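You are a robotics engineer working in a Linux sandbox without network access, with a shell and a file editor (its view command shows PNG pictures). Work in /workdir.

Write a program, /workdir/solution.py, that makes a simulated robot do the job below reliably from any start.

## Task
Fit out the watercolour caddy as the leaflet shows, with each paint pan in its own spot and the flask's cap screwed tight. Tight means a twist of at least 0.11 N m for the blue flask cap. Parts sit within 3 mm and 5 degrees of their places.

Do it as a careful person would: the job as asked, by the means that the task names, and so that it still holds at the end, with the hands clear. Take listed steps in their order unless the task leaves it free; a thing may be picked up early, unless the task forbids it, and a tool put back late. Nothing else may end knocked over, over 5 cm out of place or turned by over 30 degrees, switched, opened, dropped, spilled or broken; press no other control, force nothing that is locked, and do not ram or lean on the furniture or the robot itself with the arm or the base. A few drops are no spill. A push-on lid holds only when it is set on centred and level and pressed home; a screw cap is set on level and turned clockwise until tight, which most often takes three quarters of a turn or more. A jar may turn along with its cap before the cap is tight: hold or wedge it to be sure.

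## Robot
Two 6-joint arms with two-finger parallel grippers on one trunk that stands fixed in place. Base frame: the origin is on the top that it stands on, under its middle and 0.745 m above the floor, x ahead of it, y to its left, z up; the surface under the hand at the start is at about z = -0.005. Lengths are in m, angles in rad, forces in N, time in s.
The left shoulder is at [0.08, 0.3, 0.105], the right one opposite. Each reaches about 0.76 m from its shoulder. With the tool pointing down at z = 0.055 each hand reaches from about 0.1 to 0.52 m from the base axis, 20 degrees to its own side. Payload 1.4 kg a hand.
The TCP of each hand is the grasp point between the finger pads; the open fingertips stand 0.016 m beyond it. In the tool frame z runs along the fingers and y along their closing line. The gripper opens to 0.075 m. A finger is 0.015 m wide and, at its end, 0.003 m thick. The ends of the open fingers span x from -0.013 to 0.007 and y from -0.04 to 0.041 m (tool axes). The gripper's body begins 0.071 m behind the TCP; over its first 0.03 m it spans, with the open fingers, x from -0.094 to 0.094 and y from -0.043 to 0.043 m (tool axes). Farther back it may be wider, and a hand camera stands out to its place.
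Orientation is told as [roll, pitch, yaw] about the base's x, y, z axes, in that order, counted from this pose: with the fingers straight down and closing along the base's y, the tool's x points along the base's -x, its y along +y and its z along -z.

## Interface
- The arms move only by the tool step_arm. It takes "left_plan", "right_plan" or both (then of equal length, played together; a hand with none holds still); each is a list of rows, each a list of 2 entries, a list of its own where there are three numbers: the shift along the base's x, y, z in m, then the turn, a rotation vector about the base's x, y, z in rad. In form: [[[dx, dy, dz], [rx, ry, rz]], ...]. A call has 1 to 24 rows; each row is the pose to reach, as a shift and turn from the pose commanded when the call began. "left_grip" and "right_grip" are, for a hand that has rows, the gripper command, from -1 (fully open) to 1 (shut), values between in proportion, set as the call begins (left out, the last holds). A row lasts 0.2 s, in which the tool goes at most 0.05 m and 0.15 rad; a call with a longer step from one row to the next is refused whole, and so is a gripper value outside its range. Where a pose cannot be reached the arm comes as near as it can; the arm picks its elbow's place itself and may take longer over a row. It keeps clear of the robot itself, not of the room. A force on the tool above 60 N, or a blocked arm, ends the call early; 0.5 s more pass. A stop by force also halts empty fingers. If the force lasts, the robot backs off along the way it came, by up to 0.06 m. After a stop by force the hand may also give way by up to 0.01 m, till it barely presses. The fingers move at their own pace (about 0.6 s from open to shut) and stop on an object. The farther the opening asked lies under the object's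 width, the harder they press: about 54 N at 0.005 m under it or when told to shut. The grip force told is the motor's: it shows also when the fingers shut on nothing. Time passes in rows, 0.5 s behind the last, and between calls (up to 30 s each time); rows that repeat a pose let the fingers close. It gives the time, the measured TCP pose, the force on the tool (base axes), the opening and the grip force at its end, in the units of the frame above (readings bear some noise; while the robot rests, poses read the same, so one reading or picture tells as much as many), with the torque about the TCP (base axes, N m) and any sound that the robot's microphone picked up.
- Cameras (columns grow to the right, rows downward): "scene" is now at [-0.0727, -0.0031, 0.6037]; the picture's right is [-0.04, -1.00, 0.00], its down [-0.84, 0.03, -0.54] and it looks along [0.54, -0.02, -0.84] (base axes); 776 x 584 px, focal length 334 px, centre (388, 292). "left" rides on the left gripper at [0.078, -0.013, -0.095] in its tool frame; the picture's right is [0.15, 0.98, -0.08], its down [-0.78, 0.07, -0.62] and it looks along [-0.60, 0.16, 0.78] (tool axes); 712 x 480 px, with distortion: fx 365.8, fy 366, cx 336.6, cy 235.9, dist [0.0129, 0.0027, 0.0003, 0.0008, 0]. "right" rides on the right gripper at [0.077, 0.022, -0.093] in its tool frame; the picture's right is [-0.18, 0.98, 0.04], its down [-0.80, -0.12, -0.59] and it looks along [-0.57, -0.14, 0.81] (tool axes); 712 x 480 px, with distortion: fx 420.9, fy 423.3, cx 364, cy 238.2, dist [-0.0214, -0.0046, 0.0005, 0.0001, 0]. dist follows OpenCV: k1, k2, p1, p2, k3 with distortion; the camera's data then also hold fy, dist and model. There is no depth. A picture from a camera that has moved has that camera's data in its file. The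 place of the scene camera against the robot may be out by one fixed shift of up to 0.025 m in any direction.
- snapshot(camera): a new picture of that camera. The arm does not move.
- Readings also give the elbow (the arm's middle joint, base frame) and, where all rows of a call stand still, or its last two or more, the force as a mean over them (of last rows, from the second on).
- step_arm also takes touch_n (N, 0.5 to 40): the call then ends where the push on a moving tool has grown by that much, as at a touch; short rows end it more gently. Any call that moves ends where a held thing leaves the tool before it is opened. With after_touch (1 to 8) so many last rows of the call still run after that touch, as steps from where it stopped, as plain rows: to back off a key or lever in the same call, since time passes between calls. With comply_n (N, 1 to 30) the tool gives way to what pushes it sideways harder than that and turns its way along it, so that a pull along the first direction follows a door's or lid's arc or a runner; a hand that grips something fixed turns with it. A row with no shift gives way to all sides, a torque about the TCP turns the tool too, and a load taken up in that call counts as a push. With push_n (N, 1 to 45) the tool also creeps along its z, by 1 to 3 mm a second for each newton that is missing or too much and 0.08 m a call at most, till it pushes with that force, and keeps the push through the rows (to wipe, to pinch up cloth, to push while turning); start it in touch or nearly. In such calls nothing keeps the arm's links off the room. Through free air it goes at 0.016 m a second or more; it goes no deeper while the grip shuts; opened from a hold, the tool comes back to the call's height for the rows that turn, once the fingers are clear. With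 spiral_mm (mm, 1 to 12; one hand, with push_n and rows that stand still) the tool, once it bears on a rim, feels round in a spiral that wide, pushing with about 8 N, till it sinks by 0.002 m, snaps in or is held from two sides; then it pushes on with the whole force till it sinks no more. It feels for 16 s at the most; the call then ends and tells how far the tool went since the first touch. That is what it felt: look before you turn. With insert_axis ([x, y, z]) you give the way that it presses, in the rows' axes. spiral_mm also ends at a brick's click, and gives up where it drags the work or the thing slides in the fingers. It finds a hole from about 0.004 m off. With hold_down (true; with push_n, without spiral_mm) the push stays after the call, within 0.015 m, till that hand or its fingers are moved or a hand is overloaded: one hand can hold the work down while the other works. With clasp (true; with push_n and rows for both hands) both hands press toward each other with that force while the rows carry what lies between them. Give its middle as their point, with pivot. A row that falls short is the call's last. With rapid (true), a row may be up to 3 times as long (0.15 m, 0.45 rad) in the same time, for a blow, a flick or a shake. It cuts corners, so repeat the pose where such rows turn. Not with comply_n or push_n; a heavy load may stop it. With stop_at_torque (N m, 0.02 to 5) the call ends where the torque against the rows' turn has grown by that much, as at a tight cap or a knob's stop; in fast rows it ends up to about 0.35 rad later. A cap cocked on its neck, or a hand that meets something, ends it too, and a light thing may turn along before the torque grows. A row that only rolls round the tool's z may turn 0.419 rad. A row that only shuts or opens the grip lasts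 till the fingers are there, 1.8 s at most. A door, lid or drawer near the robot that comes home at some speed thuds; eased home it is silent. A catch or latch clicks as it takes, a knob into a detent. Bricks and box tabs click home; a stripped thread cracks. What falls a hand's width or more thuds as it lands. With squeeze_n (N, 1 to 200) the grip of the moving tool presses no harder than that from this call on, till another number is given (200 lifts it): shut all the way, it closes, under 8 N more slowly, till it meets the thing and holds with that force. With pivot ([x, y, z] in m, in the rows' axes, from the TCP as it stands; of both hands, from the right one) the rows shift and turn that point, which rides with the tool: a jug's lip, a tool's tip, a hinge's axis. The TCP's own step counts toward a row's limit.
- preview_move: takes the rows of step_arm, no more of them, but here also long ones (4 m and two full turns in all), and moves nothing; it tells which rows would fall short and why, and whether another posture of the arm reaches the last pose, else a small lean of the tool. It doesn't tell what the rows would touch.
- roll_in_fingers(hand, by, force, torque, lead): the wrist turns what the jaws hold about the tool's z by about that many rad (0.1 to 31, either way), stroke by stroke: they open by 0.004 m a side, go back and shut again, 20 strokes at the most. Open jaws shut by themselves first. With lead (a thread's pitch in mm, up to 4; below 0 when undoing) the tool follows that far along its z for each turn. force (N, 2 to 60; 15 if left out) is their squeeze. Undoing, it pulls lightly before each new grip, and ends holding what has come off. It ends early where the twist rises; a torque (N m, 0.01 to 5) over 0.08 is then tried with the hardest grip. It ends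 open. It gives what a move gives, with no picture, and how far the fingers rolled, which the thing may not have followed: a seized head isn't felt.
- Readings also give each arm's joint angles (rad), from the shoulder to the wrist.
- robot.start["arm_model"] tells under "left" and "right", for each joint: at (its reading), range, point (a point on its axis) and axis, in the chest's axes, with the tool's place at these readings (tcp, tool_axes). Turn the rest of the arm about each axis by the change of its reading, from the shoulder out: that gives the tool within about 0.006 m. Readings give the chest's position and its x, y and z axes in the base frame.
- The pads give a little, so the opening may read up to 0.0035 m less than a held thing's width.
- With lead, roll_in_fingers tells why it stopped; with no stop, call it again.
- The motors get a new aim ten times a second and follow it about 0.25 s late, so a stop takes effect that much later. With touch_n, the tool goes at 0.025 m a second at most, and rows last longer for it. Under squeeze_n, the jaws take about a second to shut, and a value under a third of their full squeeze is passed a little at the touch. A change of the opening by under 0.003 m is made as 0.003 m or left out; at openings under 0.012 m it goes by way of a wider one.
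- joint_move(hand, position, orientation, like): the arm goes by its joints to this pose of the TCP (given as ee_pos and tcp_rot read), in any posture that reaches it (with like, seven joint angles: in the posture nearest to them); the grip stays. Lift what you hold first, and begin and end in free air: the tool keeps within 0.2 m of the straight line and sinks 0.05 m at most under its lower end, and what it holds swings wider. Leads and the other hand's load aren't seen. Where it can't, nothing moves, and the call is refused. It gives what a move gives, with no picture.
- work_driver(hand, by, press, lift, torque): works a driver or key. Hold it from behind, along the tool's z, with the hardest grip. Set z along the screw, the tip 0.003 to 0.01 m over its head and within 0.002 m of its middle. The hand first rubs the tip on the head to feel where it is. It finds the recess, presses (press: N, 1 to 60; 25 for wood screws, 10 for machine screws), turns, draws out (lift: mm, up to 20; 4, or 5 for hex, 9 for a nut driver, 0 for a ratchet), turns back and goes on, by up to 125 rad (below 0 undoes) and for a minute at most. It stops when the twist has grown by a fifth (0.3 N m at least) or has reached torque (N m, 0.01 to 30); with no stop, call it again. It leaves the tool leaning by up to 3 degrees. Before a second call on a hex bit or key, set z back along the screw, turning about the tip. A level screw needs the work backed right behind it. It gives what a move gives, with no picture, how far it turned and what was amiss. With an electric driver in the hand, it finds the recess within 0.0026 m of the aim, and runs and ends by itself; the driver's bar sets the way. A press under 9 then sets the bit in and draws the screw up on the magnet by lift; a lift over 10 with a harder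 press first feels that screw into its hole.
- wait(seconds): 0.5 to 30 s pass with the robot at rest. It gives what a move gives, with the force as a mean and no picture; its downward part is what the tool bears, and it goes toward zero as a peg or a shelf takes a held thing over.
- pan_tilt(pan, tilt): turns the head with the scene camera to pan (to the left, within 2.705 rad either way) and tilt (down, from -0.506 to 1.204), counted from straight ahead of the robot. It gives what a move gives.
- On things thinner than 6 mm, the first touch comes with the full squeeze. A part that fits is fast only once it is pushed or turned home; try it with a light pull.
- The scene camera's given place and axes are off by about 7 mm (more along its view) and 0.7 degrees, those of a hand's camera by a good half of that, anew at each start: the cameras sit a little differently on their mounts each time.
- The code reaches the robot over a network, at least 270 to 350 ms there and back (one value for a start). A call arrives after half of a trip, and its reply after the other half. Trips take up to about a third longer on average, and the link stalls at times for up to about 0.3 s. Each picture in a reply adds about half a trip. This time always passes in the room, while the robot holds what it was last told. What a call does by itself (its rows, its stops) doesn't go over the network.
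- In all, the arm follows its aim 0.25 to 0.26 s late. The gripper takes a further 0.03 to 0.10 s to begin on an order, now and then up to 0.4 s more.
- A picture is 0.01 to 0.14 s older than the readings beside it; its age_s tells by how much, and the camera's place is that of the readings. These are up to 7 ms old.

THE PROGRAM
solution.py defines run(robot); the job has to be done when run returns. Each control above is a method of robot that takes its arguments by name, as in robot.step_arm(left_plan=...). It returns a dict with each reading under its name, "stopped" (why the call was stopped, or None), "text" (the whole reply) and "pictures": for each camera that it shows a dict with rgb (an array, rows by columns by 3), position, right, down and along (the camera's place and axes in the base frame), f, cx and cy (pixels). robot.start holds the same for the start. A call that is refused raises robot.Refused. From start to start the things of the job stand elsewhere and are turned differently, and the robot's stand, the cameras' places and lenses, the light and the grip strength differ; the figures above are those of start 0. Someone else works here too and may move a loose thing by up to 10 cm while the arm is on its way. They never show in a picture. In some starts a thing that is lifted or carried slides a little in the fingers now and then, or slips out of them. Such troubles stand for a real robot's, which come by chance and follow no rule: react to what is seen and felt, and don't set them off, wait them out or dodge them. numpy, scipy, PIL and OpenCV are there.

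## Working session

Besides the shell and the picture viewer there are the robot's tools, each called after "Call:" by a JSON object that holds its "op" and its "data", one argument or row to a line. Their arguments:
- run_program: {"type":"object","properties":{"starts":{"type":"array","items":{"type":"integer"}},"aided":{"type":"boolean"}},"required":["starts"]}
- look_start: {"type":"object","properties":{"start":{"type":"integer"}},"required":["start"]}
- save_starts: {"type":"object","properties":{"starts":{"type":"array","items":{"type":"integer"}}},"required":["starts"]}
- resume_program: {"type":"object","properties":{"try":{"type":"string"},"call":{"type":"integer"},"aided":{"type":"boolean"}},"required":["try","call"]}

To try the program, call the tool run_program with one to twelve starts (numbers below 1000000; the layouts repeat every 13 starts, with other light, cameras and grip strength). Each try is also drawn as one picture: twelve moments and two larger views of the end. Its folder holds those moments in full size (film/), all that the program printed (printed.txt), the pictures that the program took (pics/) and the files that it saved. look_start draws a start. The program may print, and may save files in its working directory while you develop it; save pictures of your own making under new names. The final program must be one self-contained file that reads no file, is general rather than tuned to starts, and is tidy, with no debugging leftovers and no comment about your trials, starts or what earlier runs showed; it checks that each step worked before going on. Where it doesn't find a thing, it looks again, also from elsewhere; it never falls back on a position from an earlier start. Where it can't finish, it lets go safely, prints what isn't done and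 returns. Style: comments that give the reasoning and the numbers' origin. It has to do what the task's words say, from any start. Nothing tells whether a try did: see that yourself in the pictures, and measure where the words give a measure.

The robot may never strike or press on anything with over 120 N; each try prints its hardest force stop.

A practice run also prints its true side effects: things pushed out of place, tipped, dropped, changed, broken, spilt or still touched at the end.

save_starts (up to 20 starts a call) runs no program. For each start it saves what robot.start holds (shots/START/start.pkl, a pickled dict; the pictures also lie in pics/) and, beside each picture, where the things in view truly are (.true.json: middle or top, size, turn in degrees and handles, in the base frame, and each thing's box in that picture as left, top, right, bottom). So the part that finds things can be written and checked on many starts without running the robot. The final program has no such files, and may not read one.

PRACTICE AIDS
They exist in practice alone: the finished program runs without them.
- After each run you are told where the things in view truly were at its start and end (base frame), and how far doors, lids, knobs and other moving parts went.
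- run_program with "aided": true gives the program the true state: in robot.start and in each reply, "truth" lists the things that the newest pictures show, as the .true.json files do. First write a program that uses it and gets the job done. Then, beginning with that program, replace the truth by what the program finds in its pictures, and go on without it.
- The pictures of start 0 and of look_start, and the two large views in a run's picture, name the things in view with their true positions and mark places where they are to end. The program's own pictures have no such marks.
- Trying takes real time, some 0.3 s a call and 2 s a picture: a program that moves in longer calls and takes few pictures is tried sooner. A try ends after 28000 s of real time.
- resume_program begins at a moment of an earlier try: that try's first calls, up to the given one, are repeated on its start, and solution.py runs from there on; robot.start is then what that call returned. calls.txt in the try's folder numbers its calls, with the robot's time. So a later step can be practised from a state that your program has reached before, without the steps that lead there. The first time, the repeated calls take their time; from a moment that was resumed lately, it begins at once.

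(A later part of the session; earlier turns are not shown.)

```bash
cd /workdir; cat src/a_geom.py src/b_edges.py src/c_view.py
```

```text
from copy import copy

import cv2
import numpy as np
from scipy.optimize import least_squares, linear_sum_assignment

MM = 0.001
DEG = np.pi / 180
X, Y, Z = np.eye(3)


class Trouble(Exception):
    """A step did not go as planned; the message says how."""


# ---------------------------------------------------------------- poses (4 x 4 matrices)

def turn(vector):
    return cv2.Rodrigues(np.asarray(vector, float))[0]


def frame(position=(0, 0, 0), rotation=None):
    pose = np.eye(4)
    pose[:3, 3] = position
    if rotation is not None:
        pose[:3, :3] = rotation
    return pose


def upright(position, yaw=0.0):
    return frame(position, turn(Z * yaw))


def inverse(pose):
    return frame(-pose[:3, :3].T @ pose[:3, 3], pose[:3, :3].T)


def carry(pose, points):
    return np.asarray(points) @ pose[:3, :3].T + pose[:3, 3]


def twist(six):
    return frame(six[:3], turn(six[3:]))


def untwist(pose):
    return np.concatenate([pose[:3, 3], cv2.Rodrigues(pose[:3, :3])[0].ravel()])


def difference(a, b):
    """Shift and turn, in the outer frame's axes, that take pose a to pose b."""
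    return untwist(frame(b[:3, 3] - a[:3, 3], b[:3, :3] @ a[:3, :3].T))


def nudged(pose, shift=(0, 0, 0), rotation=(0, 0, 0)):
    """The pose shifted, and turned about its own origin, in the outer frame's axes."""
    return frame(pose[:3, 3] + shift, turn(rotation) @ pose[:3, :3])


def blend(a, b, part):
    step = difference(a, b) * part
    return nudged(a, step[:3], step[3:])


def yaw_of(pose):
    return np.arctan2(pose[1, 0] - pose[0, 1], pose[0, 0] + pose[1, 1])


def tilt_of(pose):
    return np.arccos(np.clip(pose[2, 2], -1, 1))


def wrapped(angle, period=2 * np.pi):
    return (angle + period / 2) % period - period / 2


def from_axes(position, axes):
    """Pose from rounded axes, made orthogonal again."""
    u, _, vt = np.linalg.svd(np.array(axes, float).T)
    return frame(position, u @ vt)


def trust(shift_mm, turn_deg):
    """Information matrix of a pose known to these standard deviations (one, or one per axis)."""
    return np.diag(np.r_[np.ones(3) * shift_mm * MM, np.ones(3) * turn_deg * DEG] ** -2.0)
# ---------------------------------------------------------------- edge models
# A model is a table of samples along a thing's edges. Columns: point, tangent, the normals of
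# the two faces that meet there, the direction of the darker side (zero if it may be either), and
# a flag for rounded surfaces, whose samples show only where they lie on the outline.

NOWHERE = np.zeros(3)


def edge(a, b, face1, face2, dark=NOWHERE, rounded=False, step=3.0):
    a, b = np.array(a, float), np.array(b, float)
    length = np.linalg.norm(b - a)
    count = max(1, round(length / step))
    points = a + (np.arange(count)[:, None] + 0.5) / count * (b - a)
    return np.c_[points, np.tile(np.r_[(b - a) / length, face1, face2, dark, rounded], (count, 1))]


def sides(centre, size, inset=0.0):
    """The four sides of a level rectangle: start, end and outward normal."""
    for out, along in ((X, Y), (-X, Y), (Y, X), (-Y, X)):
        middle = np.array(centre, float) + out * np.r_[size, 0] / 2
        half = along * (np.r_[size, 0] / 2 - inset)
        yield middle - half, middle + half, out


def rim(centre, size, step=3.0):
    """Rim of a rectangular hollow, or of a dark patch: it is darker inside than outside."""
    return np.vstack([edge(a, b, Z, Z, -out, step=step) for a, b, out in sides(centre, size, 1.0)])


def block(size, height, step=3.0):
    edges = []
    for a, b, out in sides((0, 0, 0), size, 1.0):
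        edges += [edge(a + Z * height, b + Z * height, Z, out, step=step), edge(a, b, out, out, step=step)]
    for sx in (-1, 1):
        for sy in (-1, 1):
            foot = np.array([sx * size[0] / 2, sy * size[1] / 2, 0])
            edges.append(edge(foot + Z, foot + Z * (height - 1), X * sx, Y * sy, step=step))
    return np.vstack(edges)


def ring(centre, radius, kind, count=32):
    """A level circle: the 'top' or 'foot' edge of a cylinder, or the rim of a 'hollow'."""
    angles = (np.arange(count) + 0.5) * 2 * np.pi / count
    out = np.c_[np.cos(angles), np.sin(angles), np.zeros(count)]
    up = np.tile(Z, (count, 1))
    faces = {'top': (up, out, 0 * out), 'foot': (out, out, 0 * out), 'hollow': (up, up, -out)}[kind]
    return np.c_[(out * radius + centre, np.cross(Z, out)) + faces + (np.zeros(count),)]


def mantle(profile, centre=NOWHERE, first=0.0, span=2 * np.pi, step=3.0):
    """A surface turned about the vertical, from (height, radius) pairs, in facets of 10 degrees."""
    facet = 10 * DEG
    out = lambda angle: np.array([np.cos(angle), np.sin(angle), 0])
    edges = []
    for (z0, r0), (z1, r1) in zip(profile, profile[1:]):
        slope = Z * (r0 - r1) / (z1 - z0)
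        for angle in np.arange(first + facet / 2, first + span, facet):
            edges.append(edge(centre + out(angle) * r0 + Z * z0, centre + out(angle) * r1 + Z * z1,
                              out(angle - facet / 2) + slope, out(angle + facet / 2) + slope,
                              rounded=True, step=step))
    return np.vstack(edges)


def moved(edges, pose):
    result = edges.copy()
    result[:, :15] = (edges[:, :15].reshape(-1, 3) @ pose[:3, :3].T).reshape(-1, 15)
    result[:, :3] += pose[:3, 3]
    return result


def scaled(edges, factor):
    return np.c_[edges[:, :3] * factor, edges[:, 3:]]
# ---------------------------------------------------------------- pictures

def orientation_field(image, valid, blur):
    """Edge direction as a doubled angle, of length near 1 on any clear edge, whatever its contrast.

    Clutter of mixed directions averages out in it. 0.03 per pixel in log colour is about three
    times the cameras' grain.
    """
    log = np.log(cv2.GaussianBlur(image, (0, 0), 0.7) + 25)
    gx, gy = cv2.Sobel(log, -1, 1, 0, scale=0.125), cv2.Sobel(log, -1, 0, 1, scale=0.125)
    xx, yy, xy = (cv2.transform(product, np.ones((1, 3))) for product in (gx * gx, gy * gy, gx * gy))
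    weight = valid / (xx + yy + np.float32(0.03 ** 2))
    return cv2.GaussianBlur(cv2.merge([(xx - yy) * weight, 2 * xy * weight]), (0, 0), blur)


def doubled(normals):
    return np.stack([normals[..., 0] ** 2 - normals[..., 1] ** 2, 2 * normals[..., 0] * normals[..., 1]], -1)


class View:
    """One picture. `pose` is the camera's place in the world, as well as it is known."""

    def __init__(self, picture):
        self.image = cv2.GaussianBlur(np.asarray(picture['rgb'], np.float32), (0, 0), 0.6)
        self.focal = np.array([picture['f'], picture.get('fy', picture['f'])], float)
        self.centre = np.array([picture['cx'], picture['cy']], float)
        self.dist = np.array(picture.get('dist', np.zeros(5)), float)
        self.pose = from_axes(picture['position'], [picture['right'], picture['down'], picture['along']])
        self.valid = np.zeros(self.image.shape[:2], np.uint8)
        self.valid[4:-4, 4:-4] = 1

    def pixels(self, points):
        """Pixels of points given in the camera's frame."""
        depth = np.maximum(points[..., 2], 1e-3)
        x, y = np.clip(points[..., 0] / depth, -3, 3), np.clip(points[..., 1] / depth, -3, 3)
        k1, k2, p1, p2, k3 = self.dist
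        r2 = np.minimum(x * x + y * y, 2.0)
        gain = 1 + r2 * (k1 + r2 * (k2 + r2 * k3))
        return np.stack([x * gain + 2 * p1 * x * y + p2 * (r2 + 2 * x * x),
                         y * gain + p1 * (r2 + 2 * y * y) + 2 * p2 * x * y], -1) * self.focal + self.centre

    def project(self, points):
        return self.pixels(carry(inverse(self.pose), points))

    def shows(self, pixels):
        height, width = self.valid.shape
        index = np.rint(pixels).astype(int)
        return self.valid[index[..., 1].clip(0, height - 1), index[..., 0].clip(0, width - 1)] > 0

    def colours(self, pixels):
        grid = np.asarray(pixels, np.float32)
        found = cv2.remap(self.image, grid.reshape(-1, grid.shape[-2], 2), None, cv2.INTER_LINEAR,
                          borderMode=cv2.BORDER_REPLICATE)
        return found.reshape(grid.shape[:-1] + (3,))

    def hide(self, pixels, margin):
        """Leave the convex hull of these pixels out of all measuring."""
        hull = cv2.convexHull(np.rint(pixels).astype(np.int32))
        cv2.fillConvexPoly(self.valid, hull, 0)
        if margin:
            cv2.polylines(self.valid, [hull], True, 0, 2 * margin)


class Trace:
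    """The samples of an edge model that show in a view, with their pixels and normals."""

    def __init__(self, view, edges, pose, blockers=()):
        seen = moved(edges, inverse(view.pose) @ pose)
        points = seen[:, :3]
        front1, front2 = (seen[:, 6:9] * points).sum(1) < 0, (seen[:, 9:12] * points).sum(1) < 0
        facing = np.where(seen[:, 15] > 0, front1 != front2, front1 | front2)
        self.possible = max(1, facing.sum())
        keep = np.flatnonzero(facing & (points[:, 2] > 0.02) & view.shows(view.pixels(points)))
        keep = keep[~hidden(view.pose[:3, 3], carry(pose, edges[keep, :3]), blockers)]
        seen, points = seen[keep], points[keep]
        self.index, self.points, self.pixels = keep, edges[keep, :3], view.pixels(points)
        tangent = view.pixels(points + 1e-4 * seen[:, 3:6]) - self.pixels
        self.tangent = tangent / (np.linalg.norm(tangent, axis=1, keepdims=True) + 1e-12)
        self.normal = self.tangent[:, ::-1] * [-1, 1]
        self.signed = np.abs(seen[:, 12:15]).sum(1) > 0
        darkward = view.pixels(points + 1e-4 * seen[:, 12:15]) - self.pixels
        self.normal[(darkward * self.normal).sum(1) < 0] *= -1

    def snap(self, view, reach):
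        """Offset (pixels) and contrast of the likeliest picture edge within reach of each sample."""
        across = np.arange(-int(np.ceil(reach)) - 2, int(np.ceil(reach)) + 3)
        along = np.array([-2.25, -0.75, 0.75, 2.25])
        grid = (self.pixels[:, None, None] + along[:, None, None] * self.tangent[:, None, None]
                + across[:, None] * self.normal[:, None, None])
        profile = view.colours(grid).mean(1)
        slope = (profile[:, 2:] - profile[:, :-2]) / (profile.mean((1, 2), keepdims=True) + 25)
        response = np.where(self.signed[:, None], -slope.mean(2), np.sqrt((slope ** 2).mean(2)))
        before, here, after = response[:, :-2], response[:, 1:-1], response[:, 2:]
        merit = (((here >= before) & (here > after)) * np.sqrt(np.maximum(here, 0))
                 * np.exp(-(across[2:-2] / reach) ** 2))
        best = np.arange(len(merit)), merit.argmax(1)
        fine = 0.5 * (before - after)[best] / np.minimum((before - 2 * here + after)[best], -1e-9)
        found = merit[best] > 0
        return np.where(found, across[2:-2][best[1]] + fine, 0), np.where(found, here[best], 0)


def hidden(eye, points, boxes):
    """Which points lie behind one of the boxes (pose, low corner, high corner), seen from the eye."""
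    result = np.zeros(len(points), bool)
    for pose, low, high in boxes:
        origin = (eye - pose[:3, 3]) @ pose[:3, :3]
        rays = (points - eye) @ pose[:3, :3] + 1e-12
        a, b = (low - origin) / rays, (high - origin) / rays
        enter, leave = np.minimum(a, b).max(1), np.maximum(a, b).min(1)
        result |= (enter < leave) & (enter < 0.995) & (leave > 0)
    return result


class Fit:
    """The pose at which an edge model lies best on a view, starting from an expected pose.

    `prior` is the expected pose's information matrix, in the model's axes. The result holds the
    pose, the share of the visible samples that met an edge (`quality`), the share of the model
    that is visible (`seen`), and what the picture alone tells about the pose (`information`).
    """

    def __init__(self, view, edges, expected, prior, blockers=(), start=None, reaches=(6, 4, 2.5, 2)):
        self.pose = expected if start is None else start
        self.quality, self.seen, self.count, self.information = 0.0, 0.0, 0, np.zeros((6, 6))
        to_camera = inverse(view.pose)
        for reach in reaches:
            self.trace = trace = Trace(view, edges, self.pose, blockers)
            self.count, self.seen = len(trace.index), len(trace.index) / trace.possible
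            if self.count < 6:
                self.quality = 0.0
                return
            offset, contrast = trace.snap(view, reach)
            targets = trace.pixels + offset[:, None] * trace.normal
            # An edge of 4 % contrast, just above the grain, counts half.
            clear = contrast ** 2 / (contrast ** 2 + 0.04 ** 2)
            for _ in range(2):
                in_camera = to_camera @ self.pose
                points = carry(in_camera, trace.points)
                miss = ((targets - view.pixels(points)) * trace.normal).sum(1)
                gain = trace.normal * view.focal / points[:, 2:]
                push = np.c_[gain, -(gain * points[:, :2]).sum(1) / points[:, 2]] @ in_camera[:3, :3]
                jacobian = np.c_[push, np.cross(trace.points, push)]
                weighted = jacobian.T * (clear / (1 + (miss / (0.3 * reach)) ** 2))
                self.information = weighted @ jacobian
                drift = untwist(inverse(expected) @ self.pose)
                step = np.linalg.solve(self.information + prior, weighted @ miss - prior @ drift)
                self.pose = self.pose @ twist(step)
            self.miss, self.clear = miss - jacobian @ step, clear
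            self.quality = float((clear * (np.abs(self.miss) < 1.0)).mean())


def likeliest(view, edges, poses, blur, count=1):
    """Those of the given poses at which most of a model's edges lie along the picture's edges."""
    field = orientation_field(view.image, view.valid, blur)
    edges = edges[::len(edges) // 150 + 1]
    scores = []
    for batch in np.array_split(inverse(view.pose) @ poses, len(poses) // 500 + 1):
        rotations = batch[:, :3, :3].transpose(0, 2, 1)
        points = edges[:, :3] @ rotations + batch[:, None, :3, 3]
        pixels = view.pixels(points)
        tangent = view.pixels(points + 1e-3 * edges[:, 3:6] @ rotations) - pixels
        wanted = -doubled(tangent / (np.linalg.norm(tangent, axis=2, keepdims=True) + 1e-12))
        scores.append((cv2.remap(field, pixels.astype(np.float32), None, cv2.INTER_NEAREST) * wanted).sum((1, 2)))
    return [poses[i] for i in np.argsort(-np.concatenate(scores))[:count]]


class Plan:
    """A view resampled as a map of the level plane at a given height."""

    def __init__(self, view, centre, half, height, cell):
        self.cell, self.height = cell, height
        self.corner = np.asarray(centre)[:2] - half
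        xs, ys = (np.arange(0, 2 * h, cell) for h in np.ones(2) * half)
        grid = np.stack(np.broadcast_arrays(self.corner[0] + xs, self.corner[1] + ys[:, None], height), -1)
        pixels = view.project(grid)
        self.image, self.valid = view.colours(pixels), view.shows(pixels).astype(np.float32)
        self.field = cv2.split(orientation_field(self.image, self.valid, 1.0))

    def match(self, edges, yaws, count, apart, within=1.0):
        """The best places (score, x, y, yaw) for a model's level edges, `within` of the map's middle."""
        radius = int(np.abs(edges[:, :2]).max() * 1.42 / self.cell) + 2
        best, best_yaw = np.full(self.valid.shape, -1.0), np.zeros(self.valid.shape)
        for yaw in yaws:
            turned = moved(edges, upright(NOWHERE, yaw))
            column, row = np.rint(turned[:, :2] / self.cell).astype(int).T + radius
            score = 0
            for channel, wanted in zip(self.field, doubled(np.c_[-turned[:, 4], turned[:, 3]]).T):
                kernel = np.zeros((2 * radius + 1,) * 2, np.float32)
                np.add.at(kernel, (row, column), wanted / len(edges))
                score = score + cv2.filter2D(channel, -1, kernel, borderType=cv2.BORDER_CONSTANT)
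            best_yaw[score > best] = yaw
            best = np.maximum(best, score)
        rows, columns = np.indices(best.shape)
        best[np.hypot(rows - best.shape[0] / 2, columns - best.shape[1] / 2) * self.cell > within] = -1
        places = []
        for _ in range(count):
            row, column = np.unravel_index(best.argmax(), best.shape)
            places.append((best[row, column], *(self.corner + self.cell * np.array([column, row])),
                           best_yaw[row, column]))
            cv2.circle(best, (int(column), int(row)), int(apart / self.cell), -1.0, -1)
        return places
```

```bash
cd /workdir; cat src/d_parts.py src/e_arm.py
```

```text
# ---------------------------------------------------------------- the hand (mm, tool axes)
# Measured on the fingers' outlines in the hand cameras' pictures; `out` is the distance outward
# from a finger's inner face.

def finger_edges(opening):
    edges = []
    for side in (1, -1):
        at = lambda x, out, z: np.array([x, side * (opening / MM / 2 + out), z])
        inward = -side * Y
        edges += [edge(at(6.8, 3.2, 14), at(7.0, 7.1, -8.4), X, X, inward),
                  edge(at(7.0, 8.5, -13.4), at(7.1, 18.3, -37.1), X, X, inward),
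                  edge(at(6.8, 1.0, 16), at(6.8, 1.9, 16), X, X, -Z, step=0.45),
                  edge(at(4.2, 0, 16), at(-3.8, 0, 16), inward, inward, -Z, step=2),
                  edge(at(-8.6, 0.1, 13.4), at(-49.7, 2.1, -35), inward, inward, -inward, step=5)]
    return scaled(np.vstack(edges), MM)


def finger_section(side, opening, z, count=2):
    """Points round a finger at height z of the tool."""
    heights = (-55, -40, -11, 16)
    xs = np.linspace(np.interp(z, heights, (-66, -54, -29.4, -6.4)), 7, count)
    outs = np.interp(z, heights, (2, 2, 1, 0)), np.interp(z, heights, (24, 19.5, 7.6, 2.9))
    return np.array([(x, side * (opening / MM / 2 + out), z) for x in xs for out in outs]) * MM


def hide_hand(view, tool, opening):
    for side in (1, -1):
        for heights in ((16, -11), (-11, -40, -55)):
            view.hide(view.project(carry(tool, np.vstack([finger_section(side, opening, z) for z in heights]))), 4)
    rail = np.array([(x, y, z) for x in (-90, 22) for y in (-65, 65) for z in (-55, -80)]) * MM
    view.hide(view.project(carry(tool, rail)), 4)


# ---------------------------------------------------------------- the things (mm at size 1)
# Measured by fitting edges in pictures from many sides. At one start all things are larger or
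# smaller by the same factor. A thing's origin is the middle of its foot. The caddy's x points away
# from the robot, its y to the left.

DECK = 20  # height of the caddy's top face
POCKETS = {'far rack': ((72.1, 44.9), (41.2, 161.3), 6), 'near rack': ((15.05, 44.9), (41.2, 161.3), 6),
           'dish': ((-45.95, 84.9), (41.3, 77.4), 6), 'eraser': ((-45.9, -5.2), (27.2, 41.0), 6),
           'flask': ((66.0, -95.3), (35.0, 35.0), 12), 'cup': ((-18.0, -95.25), None, 10)}
CADDY_EDGES = np.vstack(
    [edge(a, b, Z, Z, step=6) for a, b, _ in sides((0, 0, DECK), (210, 280), 2)]
    + [rim((*centre, DECK), size, 5) if size else ring((*centre, DECK), 22.57, 'hollow')
       for centre, size, _ in POCKETS.values()])
CELL_PITCH, CELL_DEPTH = 26.04, 7.0
BRUSH_PROFILE = [(-90, 0.9), (-80, 4.3), (-70, 6.0), (-62, 5.3), (-38, 6.0), (66, 6.0), (90, 2.6)]


def outline(size, height, step=3.0):
    return np.vstack([edge(a, b, Z, Z, step=step) for a, b, _ in sides((0, 0, height), size, 2.0)])


def part_edges(name):
    """A part's edge model, and the height of those of its edges that it is searched by."""
    if name == 'rack':
        cells = [rim((0, (i - 2.5) * CELL_PITCH, G['rh']), (G['rx'], G['ry']), 4) for i in range(6)]
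        return np.vstack([block((40, 160), G['rh'], 4)] + cells), G['rh']
    if name == 'pan':
        return np.vstack([block((32, 21), G['ph'], 2.7), rim((0, 0, G['pp']), (G['px'], G['py']), 2.7)]), 15
    if name == 'eraser':
        return block((G['ex'], G['ey']), G['eh'], 2.7), G['eh']
    if name == 'dish':
        wells = [ring((0, y * G['dy'], G['dh']), G['dr'], 'hollow') for y in (-1, 1)]
        return np.vstack([block((40, 76), G['dh'], 2.7)] + wells), G['dh']
    if name == 'cap':
        return np.vstack([ring((0, 0, G['kh']), G['kr'], 'top'), ring(NOWHERE, G['kf'], 'foot'), mantle([(2, 12), (14, 12)])]), G['kh']
    if name == 'cup':
        # Its shiny wall mirrors the board and hardly shows against it, so it has few samples.
        return np.vstack([ring((0, 0, G['ch']), G['cr'], 'top', 40), ring((0, 0, G['cih']), G['ci'], 'hollow', 48),
                          ring(NOWHERE, 22, 'foot', 16), mantle([(8, 22), (35, 22)], step=4.5)]), G['ch']
    if name == 'flask':
        corners = [mantle([(14, 2.5), (50, 2.5)], turn(Z * k * np.pi / 2) @ (G['fc'], G['fc'], 0), k * np.pi / 2, np.pi / 2, 4)
                   for k in range(4)]
        return np.vstack([outline((G['fw'], G['fw']), G['fh'], 2.2), ring((0, 0, G['nh']), G['nr'], 'top', 20),
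                          mantle([(56, G['nm']), (62, G['nm'])], step=2)] + corners), G['fh']
    bands = [ring((0, 0, y), radius, 'foot', 20) for y, radius in ((G['b1'], 5.3), (G['b2'], 6.0), (G['b3'], 2.6))]
    return moved(np.vstack([mantle(BRUSH_PROFILE)] + bands), frame(6 * Z, turn(-X * np.pi / 2))), 6


G = dict(rh=15.6, rx=33.25, ry=21.9, ph=14.8, pp=15.3, px=29.6, py=18.4, ex=26, ey=40, eh=17.3, dy=18.2, dh=17.2, dr=15.4, kh=16, kr=12, kf=12,
         ch=37.2, cr=21.8, cih=37.5, ci=19.3, fc=14.5, fw=33.4, fh=53, nh=63.7, nr=5.8, nm=6.1, b1=-62, b2=-38, b3=90)


class Kind:
    """A sort of part, in metres at this start's size."""

    # How many there are, box, degrees after which it looks the same (0 if round), depth of its
    # seat, and height of the fingertips over its foot: they must stay above the seat's rim.
    TABLE = {'rack': (2, (40, 160, 16), 180, 6, 8.0), 'pan': (12, (32, 21, 16), 180, CELL_DEPTH, 8.5),
             'flask': (1, (34, 34, 64), 90, 12, 32), 'cap': (1, (24, 24, 16), 0, 9, 4.0),
             'eraser': (1, (26, 40, 18), 180, 6, 8.5), 'dish': (1, (40, 76, 18), 180, 6, 8.5),
             'cup': (1, (44, 44, 38), 0, 10, 18), 'brush': (1, (12, 180, 12), 360, 9, 0.5)}

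    def __init__(self, name, unit):
        self.name = name
        self.count, box, period, depth, tips = self.TABLE[name]
        self.box, self.period, self.depth, self.tips = np.array(box) * unit, period * DEG, depth * unit, tips * unit
        edges, level = part_edges(name)
        flat = (np.abs(edges[:, 2] - level) < 0.9) & (np.abs(edges[:, 5]) < 0.1)
        self.edges, self.outline, self.level = scaled(edges, unit), scaled(edges[flat], unit), level * unit
# ---------------------------------------------------------------- one arm
# The world frame is nearly the base frame, but with z = 0 on the board and tied to the caddy as
# first seen. Each arm learns its own errors against that frame. Paths are lists of joint angles.

JOINTS = [0, 1, 3, 4, 5, 6]  # the third of the seven readings is a dummy
# A joint rests this far behind its command (measured; each arm then adapts it), and the link this
# much farther behind the motor.
FRICTION = np.array([5.0, 11.5, 10.0, 11.0, 9.5, 7.0]) / 1000
BACKLASH = np.array([2.3, 0.6, 0.0, 1.4, 1.8, 1.0]) / 1000
# An arm's errors, typical value and spread: shift of the base (3), offsets of the joints (6),
# their sag per metre of the hand's lever (6), and shift of the TCP on the hand (3).
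TYPICAL_ERRORS = np.r_[np.zeros(9), 0, 0.015, 0.04, 0.1, 0.02, 0, np.zeros(3)]
ERROR_SPREAD = np.r_[[0.02] * 3, 0.03, 0.02, 0.025, [0.045] * 3, 1e-4, 0.015, 0.03, 0.03, 0.03, 1e-4, [0.0015] * 3]
HAND_CENTRE = np.array([-35, 0, -85]) * MM
FULL_OPENING = 75 * MM
TIP = 16 * MM  # from the TCP to the fingertips
DOWN = np.diag([-1.0, 1.0, -1.0])


def pointing(position, yaw, lean=0.0, side=0.0):
    """Tool pose with the fingers down, the camera facing along `yaw`, leant ahead and sideways."""
    return frame(position, turn(Z * yaw) @ turn(-Y * lean) @ turn(X * side) @ DOWN)


class Arm:
    def __init__(self, robot, side):
        self.robot, self.side = robot, side
        model, chest = robot.start['arm_model'][side], np.array(robot.start['chest position'])
        self.rest, self.limits = np.array(model['at'])[JOINTS], np.array(model['range'])[JOINTS]
        self.points, axes = np.array(model['point'])[JOINTS] + chest, np.array(model['axis'])[JOINTS]
        self.axes = axes / np.linalg.norm(axes, axis=1, keepdims=True)
        self.rest_tool = from_axes(chest + model['tcp'], model['tool_axes'])
        self.screws = np.zeros((6, 4, 4))
        self.screws[:, :3, :3] = np.cross(np.eye(3), self.axes[:, None])
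        self.screws[:, :3, 3] = np.cross(self.points, self.axes)
        self.errors, self.friction = TYPICAL_ERRORS.copy(), FRICTION.copy()
        self.sample_view = View(robot.start['pictures'][side])
        self.mount = inverse(self.rest_tool) @ self.sample_view.pose
        hide_hand(self.sample_view, self.rest_tool, FULL_OPENING)
        self.sense = np.zeros(6)  # the way each joint last moved, from -1 to 1
        self.aim, self.aim_known = self.rest_tool, False  # the command that rows are counted from
        self.read(robot.start)

    def read(self, reply):
        self.motors = np.array(reply[self.side + '_joint angles'])[JOINTS]
        self.q = self.motors - BACKLASH * self.sense
        self.opening = reply[self.side + '_opening']
        self.force, self.moment = np.array(reply[self.side + '_wrist_force']), np.array(reply[self.side + '_moment'])

    def chain(self, q):
        """Tool pose and Jacobian as the robot itself reckons them."""
        angles = (q - self.rest)[:, None, None]
        links = np.eye(4) + np.sin(angles) * self.screws + (1 - np.cos(angles)) * (self.screws @ self.screws)
        for i in range(1, 6):
            links[i] = links[i - 1] @ links[i]
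        tool = links[5] @ self.rest_tool
        axes = np.einsum('ijk,ik->ij', links[:, :3, :3], self.axes)
        points = np.einsum('ijk,ik->ij', links[:, :3, :3], self.points) + links[:, :3, 3]
        return tool, np.vstack([np.cross(axes, tool[:3, 3] - points).T, axes.T])

    def true_chain(self, q):
        """Tool pose and Jacobian in the world, with the arm's errors taken into account."""
        shift, offsets, sags, tcp = np.split(self.errors, [3, 9, 15])
        tool, jacobian = self.chain(q + offsets)
        centre = tool[:3, :3] @ HAND_CENTRE
        sag = jacobian @ (-sags * (jacobian[2] + jacobian[3] * centre[1] - jacobian[4] * centre[0]))
        return nudged(tool, shift + sag[:3] + tool[:3, :3] @ tcp, sag[3:]), jacobian

    def tool(self, q=None):
        return self.true_chain(self.q if q is None else q)[0]

    def base(self):
        return (self.points[0] + self.errors[:3]) * (1, 1, 0)

    def bearing(self, position):
        offset = position - self.base()
        return np.arctan2(offset[1], offset[0])

    def solve(self, pose, near=None):
        """Joint angles for a tool pose, or None. The margin to the limits leaves room for the friction's lead."""
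        if near is None:
            bearing = self.bearing(carry(pose, HAND_CENTRE))
            near = np.array([-bearing, 0.4, 1.6, 1.1, np.pi / 2, wrapped(yaw_of(pose @ frame(rotation=DOWN)) - bearing)])
        q = np.array(near, float)
        for _ in range(15):
            tool, jacobian = self.true_chain(q)
            miss = difference(tool, pose)
            if np.abs(miss).max() < 3e-5:
                return q if (q > self.limits[:, 0] + 0.03).all() and (q < self.limits[:, 1] - 0.03).all() else None
            step = np.linalg.solve(jacobian.T @ jacobian + 1e-6 * np.eye(6), jacobian.T @ miss)
            q += step * min(1, 0.5 / np.abs(step).max())
        return None

    def leant(self, pose, leans=(0, 0.1, 0.2, 0.3, 0.45)):
        """Joint angles for the pose, leant outward as little as the arm's reach needs."""
        bearing = self.bearing(pose[:3, 3])
        for lean in leans:
            q = self.solve(nudged(pose, rotation=lean * np.array([np.sin(bearing), -np.cos(bearing), 0])))
            if q is not None:
                return q
        return None

    def through(self, poses, near):
        """Joint angles for a row of neighbouring poses, or None."""
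        path = []
        for pose in poses:
            near = self.solve(pose, near)
            if near is None:
                return None
            path.append(near)
        return path

    def rows(self, corners, stride=0.04, ease=True):
        """Rows from the present angles through the corners, ending gently so that no joint overshoots."""
        corners = np.array([self.q] + list(corners))
        lengths = [0.0]
        for a, b in zip(corners, corners[1:]):
            motion = self.chain((a + b) / 2)[1] @ (b - a)
            # A row may hold 0.05 m or 0.15 rad, hence the third.
            lengths.append(max(np.linalg.norm(motion[:3]), np.linalg.norm(motion[3:]) / 3, 1e-6))
        along = np.cumsum(lengths)
        marks = [0.0]
        while marks[-1] < along[-1]:
            left = along[-1] - marks[-1]
            step = min(stride, 0.012 + marks[-1], 0.002 + 0.6 * left) if ease else stride
            marks.append(min(marks[-1] + step, along[along > marks[-1]][0]))
        return np.array([np.interp(marks[1:], along, joint) for joint in corners.T]).T

    def play(self, rows, free=True, opening=None, **options):
        """Play rows of joint angles, leading each joint by its friction.

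        After a move through free air the rest of the error corrects the command and the friction.
        """
        poses, before, last = [], self.q, self.aim
        for q in rows:
            self.sense = np.clip(self.sense + (q - before) / 0.0015, -1, 1)
            pose = self.chain(q + self.sense * (self.friction + BACKLASH))[0]
            step = difference(last, pose)
            parts = int(max(np.linalg.norm(step[:3]) / 0.048, np.linalg.norm(step[3:]) / 0.145)) + 1
            poses += [blend(last, pose, (part + 1) / parts) for part in range(parts)]
            before, last = q, pose
        if opening is not None:
            options[self.side + '_grip'] = float(np.clip(1 - 2 * opening / FULL_OPENING, -1, 1))
        start = self.q
        for chunk in np.array_split(poses, (len(poses) + 23) // 24):
            plan = [difference(self.aim, pose).reshape(2, 3).tolist() for pose in chunk]
            reply = self.robot.step_arm(**{self.side + '_plan': plan}, **options)
            self.read(reply)
            self.aim = chunk[-1]
            if reply['stopped'] or 'out of reach' in reply['text']:
                note('STOP', self.side, reply['stopped'], reply['text'])  #dbg
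                self.aim, self.aim_known = self.chain(self.motors)[0], False
                raise Trouble(f"the {self.side} arm was stopped: {reply['stopped'] or 'out of reach'}")
        miss = self.q - before
        note('play', self.side, len(poses), free, (miss * 1e3).round(1), (difference(self.tool(before), self.tool()) * 1e3).round(1), self.force, 'w %.1f' % (self.opening * 1e3))  #dbg
        store('play', self.side, start, np.array(rows), self.q, self.sense, free, self.force, self.moment, self.friction, self.aim, [self.chain(self.q)[0]])  #dbg
        if free:
            # A joint that was hardly driven may rest anywhere within its friction, which tells nothing.
            driven = (np.abs(self.sense) == 1) & (np.abs(before - start) > 0.03)
            beyond = miss - np.clip(miss, -2 * self.friction, 2 * self.friction)
            miss = np.where(driven, miss - beyond, 0)
            shift = self.chain(self.q)[1] @ (beyond + miss * (0.25 if self.aim_known else 1.0))
            self.aim = nudged(self.aim, shift[:3], shift[3:])
            if self.aim_known:
                self.friction = np.clip(self.friction - 0.1 * miss * self.sense, 0.5 * FRICTION, 1.6 * FRICTION)
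            self.aim_known = True

    def move(self, corners, stride=0.04, **options):
        self.play(list(self.rows(corners, stride)) + [corners[-1]], **options)

    def would_see(self, q, points):
        """Which of the points the camera would show past the open fingers."""
        in_camera = carry(inverse(self.tool(q) @ self.mount), points)
        return self.sample_view.shows(self.sample_view.pixels(in_camera)) & (in_camera[:, 2] > 0)

    def snapshot(self):
        view = View(self.robot.snapshot(camera=self.side)['pictures'][self.side])
        view.pose = self.tool() @ self.mount
        return view
```

```bash
cd /workdir; cat src/f_calib.py src/g_find.py dev/dbg.py dev/x1.py dev/build.py dev/u.py
```

```text
# ---------------------------------------------------------------- calibration

def grid(*axes):
    return np.stack(np.meshgrid(*axes, indexing='ij'), -1).reshape(-1, len(axes))


def spot_caddy(view):
    """Pose and size of the caddy in a picture of the scene camera, or None."""
    plan = Plan(view, (0.33, 0.0), np.array([0.33, 0.6]), DECK * MM, 3 * MM)
    places = [plan.match(scaled(CADDY_EDGES, size * MM), np.arange(-42, 43, 3) * DEG, 1, 0)[0] + (size,)
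              for size in np.arange(0.9, 1.13, 0.05)]
    _, x, y, yaw, size = max(places)
    fit = Fit(view, scaled(CADDY_EDGES, size * MM), upright((x, y, 0), yaw), trust((10, 10, 5), (0.7, 0.7, 3)),
              reaches=(3, 2, 2))
    note('caddy in scene', np.round(max(places), 3), fit.quality, fit.seen)  #dbg
    return (upright(fit.pose[:3, 3] * (1, 1, 0), yaw_of(fit.pose)), size) if fit.quality > 0.4 else None


# Roll, lean, sideways lean, height and greatest reach of the calibration views. They differ enough
# for each joint's error to show by itself; the fingers stay above the tallest part.
STANCES = [(0.2, 0.5, 0.0, 0.15, 0.27), (0.7, 0.1, 0.2, 0.11, 0.42), (1.6, -0.2, 0.0, 0.12, 0.45),
           (1.5, 0.25, -0.25, 0.11, 0.32), (0.4, 0.3, -0.2, 0.11, 0.45), (0.0, 0.1, 0.2, 0.13, 0.36),
           (-0.5, 0.3, 0.2, 0.11, 0.27), (-0.9, 0.0, -0.2, 0.11, 0.42), (-1.6, -0.2, 0.0, 0.12, 0.45),
           (-1.5, 0.25, 0.25, 0.13, 0.34)]


def calibration_postures(arm, caddy):
    """For each stance, the joint angles from which most of the caddy shows."""
    marks = carry(caddy, CADDY_EDGES[::5, :3] * MM)
    postures = []
    for roll, lean, side, height, reach in STANCES:
        choices = []
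        for radius, bearing in grid(np.arange(reach, 0.17, -0.03), arm.bearing(caddy[:3, 3]) + np.arange(-0.6, 0.61, 0.1)):
            position = arm.base() + turn(Z * bearing) @ (radius, 0, height)
            q = arm.solve(pointing(position, bearing + roll, lean, side))
            if q is not None and -0.16 < carry(inverse(caddy), position)[0] < 0.09:
                choices.append((arm.would_see(q, marks).mean() + radius, q))
        if choices:
            postures.append(max(choices, key=lambda choice: choice[0])[1])
    return postures


def find_mount(arm, views):
    """Where the camera sits on the hand. In the mean of the views only the fingers stay sharp."""
    mean = copy(views[0])
    mean.image, mean.pose = sum(view.image for view in views) / len(views), arm.mount
    edges = finger_edges(arm.opening)
    # The mount is told to about 4 mm and 0.3 degrees.
    shifts = grid(np.arange(-12, 12.1), np.arange(-12, 12.1), np.arange(-12, 12.1, 3)) @ arm.mount[:3, :3].T
    start = likeliest(mean, edges, np.array([frame(shift * MM) for shift in shifts]), 2.0)[0]
    fit = Fit(mean, edges, np.eye(4), trust(5, 0.25), start=start, reaches=(6, 5, 4, 3, 2, 2))
    note('mount', arm.side, (untwist(fit.pose) * 1e3).round(1), fit.quality)  #dbg
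    if fit.quality < 0.6:
        raise Trouble(f'the {arm.side} camera does not show the fingers')
    return inverse(fit.pose) @ arm.mount


def find_caddy(view, edges, expected, blockers=()):
    """Fit the caddy in a hand's view that may be aimed wrongly by up to 10 degrees."""
    swings = grid(np.arange(-10, 10.1, 0.8), np.arange(-10, 10.1, 0.8), np.arange(-6, 6.1, 2)) * DEG
    in_camera = inverse(view.pose) @ expected
    poses = np.array([view.pose @ frame(rotation=turn(swing)) @ in_camera for swing in swings])
    fits = [Fit(view, edges, expected, trust(30, 6), blockers, start, (10, 8, 5, 3, 2, 2))
            for start in likeliest(view, edges, poses, 3.0, 4)]
    return max(fits, key=lambda fit: fit.quality * fit.count)


def fit_errors(sightings, caddy):
    """Set the arms' errors from sightings (arm, angles, fit, camera pose) of the caddy.

    Returns by what factor the caddy is larger than fitted (and so was farther away), and how many
    standard deviations each sighting is off.
    """
    arms = list(dict.fromkeys(sighting[0] for sighting in sightings))
    rows = []
    for arm, q, fit, camera in sightings:
        seen = inverse(camera) @ fit.pose
        # Beside the fit's own error, the arm's model leaves 0.6 mm and 0.2 degrees at the tool.
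        in_tool = arm.mount @ seen
        spread = np.array([untwist(inverse(in_tool) @ twist(step) @ in_tool)
                           for step in np.diag([0.6 * MM] * 3 + [0.2 * DEG] * 3)])
        covariance = spread.T @ spread + 2 * np.linalg.inv(fit.information + trust(30, 6))
        rows.append((arm, q, seen, np.linalg.inv(np.linalg.cholesky(covariance))))

    def misses(unknowns):
        for arm, own in zip(arms, unknowns[1:].reshape(len(arms), -1)):
            arm.errors = TYPICAL_ERRORS + own * ERROR_SPREAD
        growth = 1 + 0.05 * unknowns[0]
        return np.array([weight @ untwist(inverse(frame(seen[:3, 3] * growth, seen[:3, :3]))
                                          @ inverse(arm.tool(q) @ arm.mount) @ caddy)
                         for arm, q, seen, weight in rows])

    unknowns, trusted = np.zeros(1 + len(arms) * len(ERROR_SPREAD)), np.ones((len(rows), 1))
    for _ in range(3):
        unknowns = least_squares(lambda u: np.r_[(misses(u) * trusted).ravel(), u], unknowns, max_nfev=3).x
        wrong = np.sqrt((misses(unknowns) ** 2).mean(1, keepdims=True))
        trusted = 1 / (1 + (wrong / 3) ** 2)
    note('calib', wrong.ravel().round(1), [(arm.errors * 1e3).round(0) for arm in arms])  #dbg
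    return 1 + 0.05 * unknowns[0], wrong.ravel()


def sight_caddy(arm, caddy, size):
    """Look at the caddy from all stances and return the good sightings.

    A first round finds it by a wide search wherever that is unmistakable; with the errors that
    follow from those, the second round knows where to expect it in every picture.
    """
    views = []
    for q in calibration_postures(arm, caddy):
        arm.move([q])
        views.append((arm.q, arm.snapshot()))
    arm.mount = find_mount(arm, [view for _, view in views])
    edges, growth = scaled(CADDY_EDGES, size * MM), 1.0
    for first_round in (True, False):
        sightings = []
        for q, view in views:
            view.pose = arm.tool(q) @ arm.mount
            hide_hand(view, arm.tool(q), arm.opening)
            expected = frame(view.pose[:3, 3] + (caddy[:3, 3] - view.pose[:3, 3]) / growth, caddy[:3, :3])
            fit = (find_caddy(view, edges, expected) if first_round
                   else Fit(view, edges, expected, trust(30, 6), reaches=(10, 8, 5, 3, 2, 2)))
            note('sight', arm.side, fit.quality, fit.seen, (difference(expected, fit.pose) * 1e3).round(0))  #dbg
            if fit.quality > 0.65 and fit.seen > 0.15:
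                sightings.append((arm, q, fit, view.pose))
        if len(sightings) < (1 if first_round else 5):
            raise Trouble(f'the {arm.side} camera did not see the caddy well enough')
        growth = fit_errors(sightings, caddy)[0]
    return sightings
# ---------------------------------------------------------------- finding parts

# How well a calibrated arm knows the level of a thing that stands on the board or the caddy.
STANDING = trust((15, 15, 2), (0.7, 0.7, 20))


def candidates(view, kind, centre, half, count, yaws=None):
    """Rough poses at which a part's outline lies on picture edges, near `centre` and at its height."""
    long = kind.box.max() > 0.1
    cell = (2 if long else 1) * MM
    if yaws is None:
        # Between two yaws the ends move by about two cells.
        yaws = np.arange(0, min(kind.period, np.pi) or 1e-3, 4 * cell / kind.box[:2].max())
    plan = Plan(view, centre, half + kind.box[:2].max() * 0.6, centre[2] + kind.level, cell)
    poses = [upright((x, y, centre[2]), yaw) for score, x, y, yaw in plan.match(kind.outline, yaws, count, 12 * MM, half)
             if score > 0.22]
    if kind.period > np.pi:
        poses = [pose @ upright(Y * shift * MM, yaw) for pose in poses for yaw in (0, np.pi) for shift in (-4, 0, 4)]
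    return poses
import pickle, time as _time, sys as _sys
np.set_printoptions(precision=3, suppress=True, linewidth=220)
_LOG = None; _CALLS = [0]; _STORE = []
def note(*a):
    global _LOG
    if _LOG is None: _LOG = open('notes.txt', 'w') if 'runs' in __import__('os').getcwd() else _sys.stdout
    print(f'[{_CALLS[0]}]', *[round(x, 3) if isinstance(x, float) else x for x in a], file=_LOG, flush=True)
def store(*a):
    with open('store.pkl', 'ab') as f: pickle.dump((_CALLS[0],) + a, f)
class Counted:
    def __init__(s, r): s.r = r; s.start = r.start; s.Refused = r.Refused; s.last = r.start; s.truth = r.start.get('truth')
    def __getattr__(s, n):
        def f(**kw):
            r = getattr(s.r, n)(**kw); _CALLS[0] += 1; s.last = r
            if n == 'snapshot': _PIC[0] = r['pictures'][kw['camera']]
            if n == 'snapshot' and r.get('truth'): s.truth = r['truth']
            for l in r['text'].split('\n'):
                if n != 'snapshot' and not l.startswith(('left_', 'right_', 'time_s', 'chest', 'head pan', 'left joints allow', 'right joints allow')) and l.strip(): note('TEXT', l)
            return r
        return f
_PIC = [None]
def packed():
    return {k: (cv2.imencode('.jpg', np.asarray(v), [1, 96, cv2.IMWRITE_JPEG_SAMPLING_FACTOR, cv2.IMWRITE_JPEG_SAMPLING_FACTOR_444])[1] if k == 'rgb' else v) for k, v in _PIC[0].items()}
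def run(robot):
    robot = Counted(robot); t0=_time.process_time()
    arms = [Arm(robot, s) for s in ('left', 'right')]
    def park(arm):
        b = 60 * DEG * np.sign(arm.points[0, 1])
        arm.move([arm.solve(pointing(arm.points[0] * (1, 1, 0) + turn(Z * b) @ (0.2, 0, 0.13), b))])
    for arm in arms: park(arm)
    robot.pan_tilt(pan=0.0, tilt=1.0)
    caddy, size = spot_caddy(View(robot.snapshot(camera='scene')['pictures']['scene']))
    tr = {t['name']: t for t in robot.truth}
    sightings = []
    for arm in arms:
        sightings += sight_caddy(arm, caddy, size); park(arm)
    size *= fit_errors(sightings, caddy)[0]
    c = tr['walnut watercolour caddy']; note('size', size, c['size'][0] / .28, 'cpu', _time.process_time() - t0)
    W = caddy @ inverse(upright((*c['centre'][:2], c['foot_top_z'][0]), np.radians(c['yaw'] + 90)))
    store('calib', size, caddy, W, [(a.errors, a.mount) for a in arms], robot.truth)
    def orbit(arm, p, name):
        b = arm.bearing(p)
        for roll, lean in [(-1.8, 0), (-1.2, .4), (-.6, 0), (0, .3), (0, -.3), (.6, .4), (1.2, 0), (1.8, .4)]:
            for back in np.arange(0, .1, .02):
                q = arm.leant(pointing(p + Z * .1 - turn(Z * (b + roll)) @ X * (0.0 + .11 * lean) - turn(Z * b) @ X * back, b + roll, lean), (0, .15, .3))
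                if q is not None and carry(inverse(caddy) @ arm.tool(q), np.array([(-.094, .06, -.071), (-.094, -.06, -.071)]))[:, 0].max() < .2 and np.linalg.norm((carry(arm.tool(q), (.09, 0, -.09)) - arm.base())[:2]) > .09 and carry(arm.tool(q), (.09, 0, -.09))[0] > .1: break
            else: continue
            arm.move([q]); v = arm.snapshot(); store('view', arm.side, name, v.pose, arm.tool(), arm.opening, robot.truth, packed())
    arm = arms[1]
    for z in (.02, .06, .12):
        for roll, lean in ((0, 0), (0, .3), (0, -.3), (.8, 0), (1.57, 0), (-1.57, 0), (2., 0)):
            P = [pointing(arm.points[0] * (1, 1, 0) + (r, 0, z + .01), roll, lean) for r in np.arange(.24, .03, -.01)]
            t = robot.r.preview_move(right_plan=[difference(arm.aim, p).reshape(2, 3).tolist() for p in P])['text']
            note('preview', z, roll, lean, t[:260].replace('\n', ' '))
    orbit(arms[0], carry(caddy, (.15, .24, 0)), 'brush'); park(arms[0])
    orbit(arms[1], carry(caddy, (.1, -.46, 0)), 'cup'); orbit(arms[1], carry(caddy, (.0, -.45, 0)), 'dish'); orbit(arms[1], carry(caddy, (.1, -.33, 0)), 'rack')
    park(arms[1]); note('fric', [a.friction * 1e3 for a in arms])
import sys,glob,re
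parts=[open(f).read().strip('\n') for f in sorted(glob.glob('/workdir/src/*.py'))]
text='\n\n\n'.join(parts)+'\n'
if sys.argv[1:]==['final']:
    text=''.join(l for l in text.splitlines(True) if not l.rstrip().endswith('#dbg'))
else:
    text+='\n\n'+open('/workdir/dev/dbg.py').read()+''.join('\n\n'+open(f).read() for f in sys.argv[1:])
compile(text,'solution.py','exec'); open('/workdir/solution.py','w').write(text); print(len(text.splitlines()),'lines')
# offline helpers: loads src + dbg into this namespace
import sys,glob,pickle,os
sys.path.insert(0,'/workdir/dev')
for f in sorted(glob.glob('/workdir/src/*.py'))+['/workdir/dev/dbg.py']: exec(compile(open(f).read(),f,'exec'))
from st import items
def store(*a): pass
def unpack(p): return dict(p,rgb=cv2.imdecode(p['rgb'],1))
def views(d):
    out=[]
    for it in items(d):
        if it[1]=='calib': cal=it[2:]
        if it[1]=='view':
            v=View(unpack(it[8])); v.pose=it[4]; hide_hand(v,it[5],it[6]); v.tag=it[3]; v.truth=it[7]; v.call=it[0]; v.tool=it[5]; v.side=it[2]; v.opening=it[6]; out.append(v)
    return cal,out
def crop(v,c,r,things=(),size=300):
    px=v.project(np.array(c)); k=size/(2*r*v.focal[0]/np.linalg.norm(v.pose[:3,3]-c))
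    A=np.array([[k,0,size/2-k*px[0]],[0,k,size/2-k*px[1]]]); im=cv2.warpAffine(v.image[:,:,::-1].astype(np.uint8),A,(size,size),flags=cv2.INTER_CUBIC)
    for E,T,*col in things:
      for p in Trace(v,E,T).pixels: cv2.circle(im,tuple(((A@np.r_[p,1])*16).astype(int)),16,col[0] if col else (0,255,0),-1,cv2.LINE_AA,4)
    return np.ascontiguousarray(im[::-1,::-1])
def label(im,t): cv2.putText(im,t,(3,14),0,.45,(0,0,0),3); cv2.putText(im,t,(3,14),0,.45,(0,255,255),1); return im
def sheet(ims,cols=6,out='/workdir/v/a.jpg'):
    ims=list(ims)
    while len(ims)%cols: ims.append(ims[0]*0)
    cv2.imwrite(out,np.vstack([np.hstack(ims[i:i+cols]) for i in range(0,len(ims),cols)]),[1,88])
```

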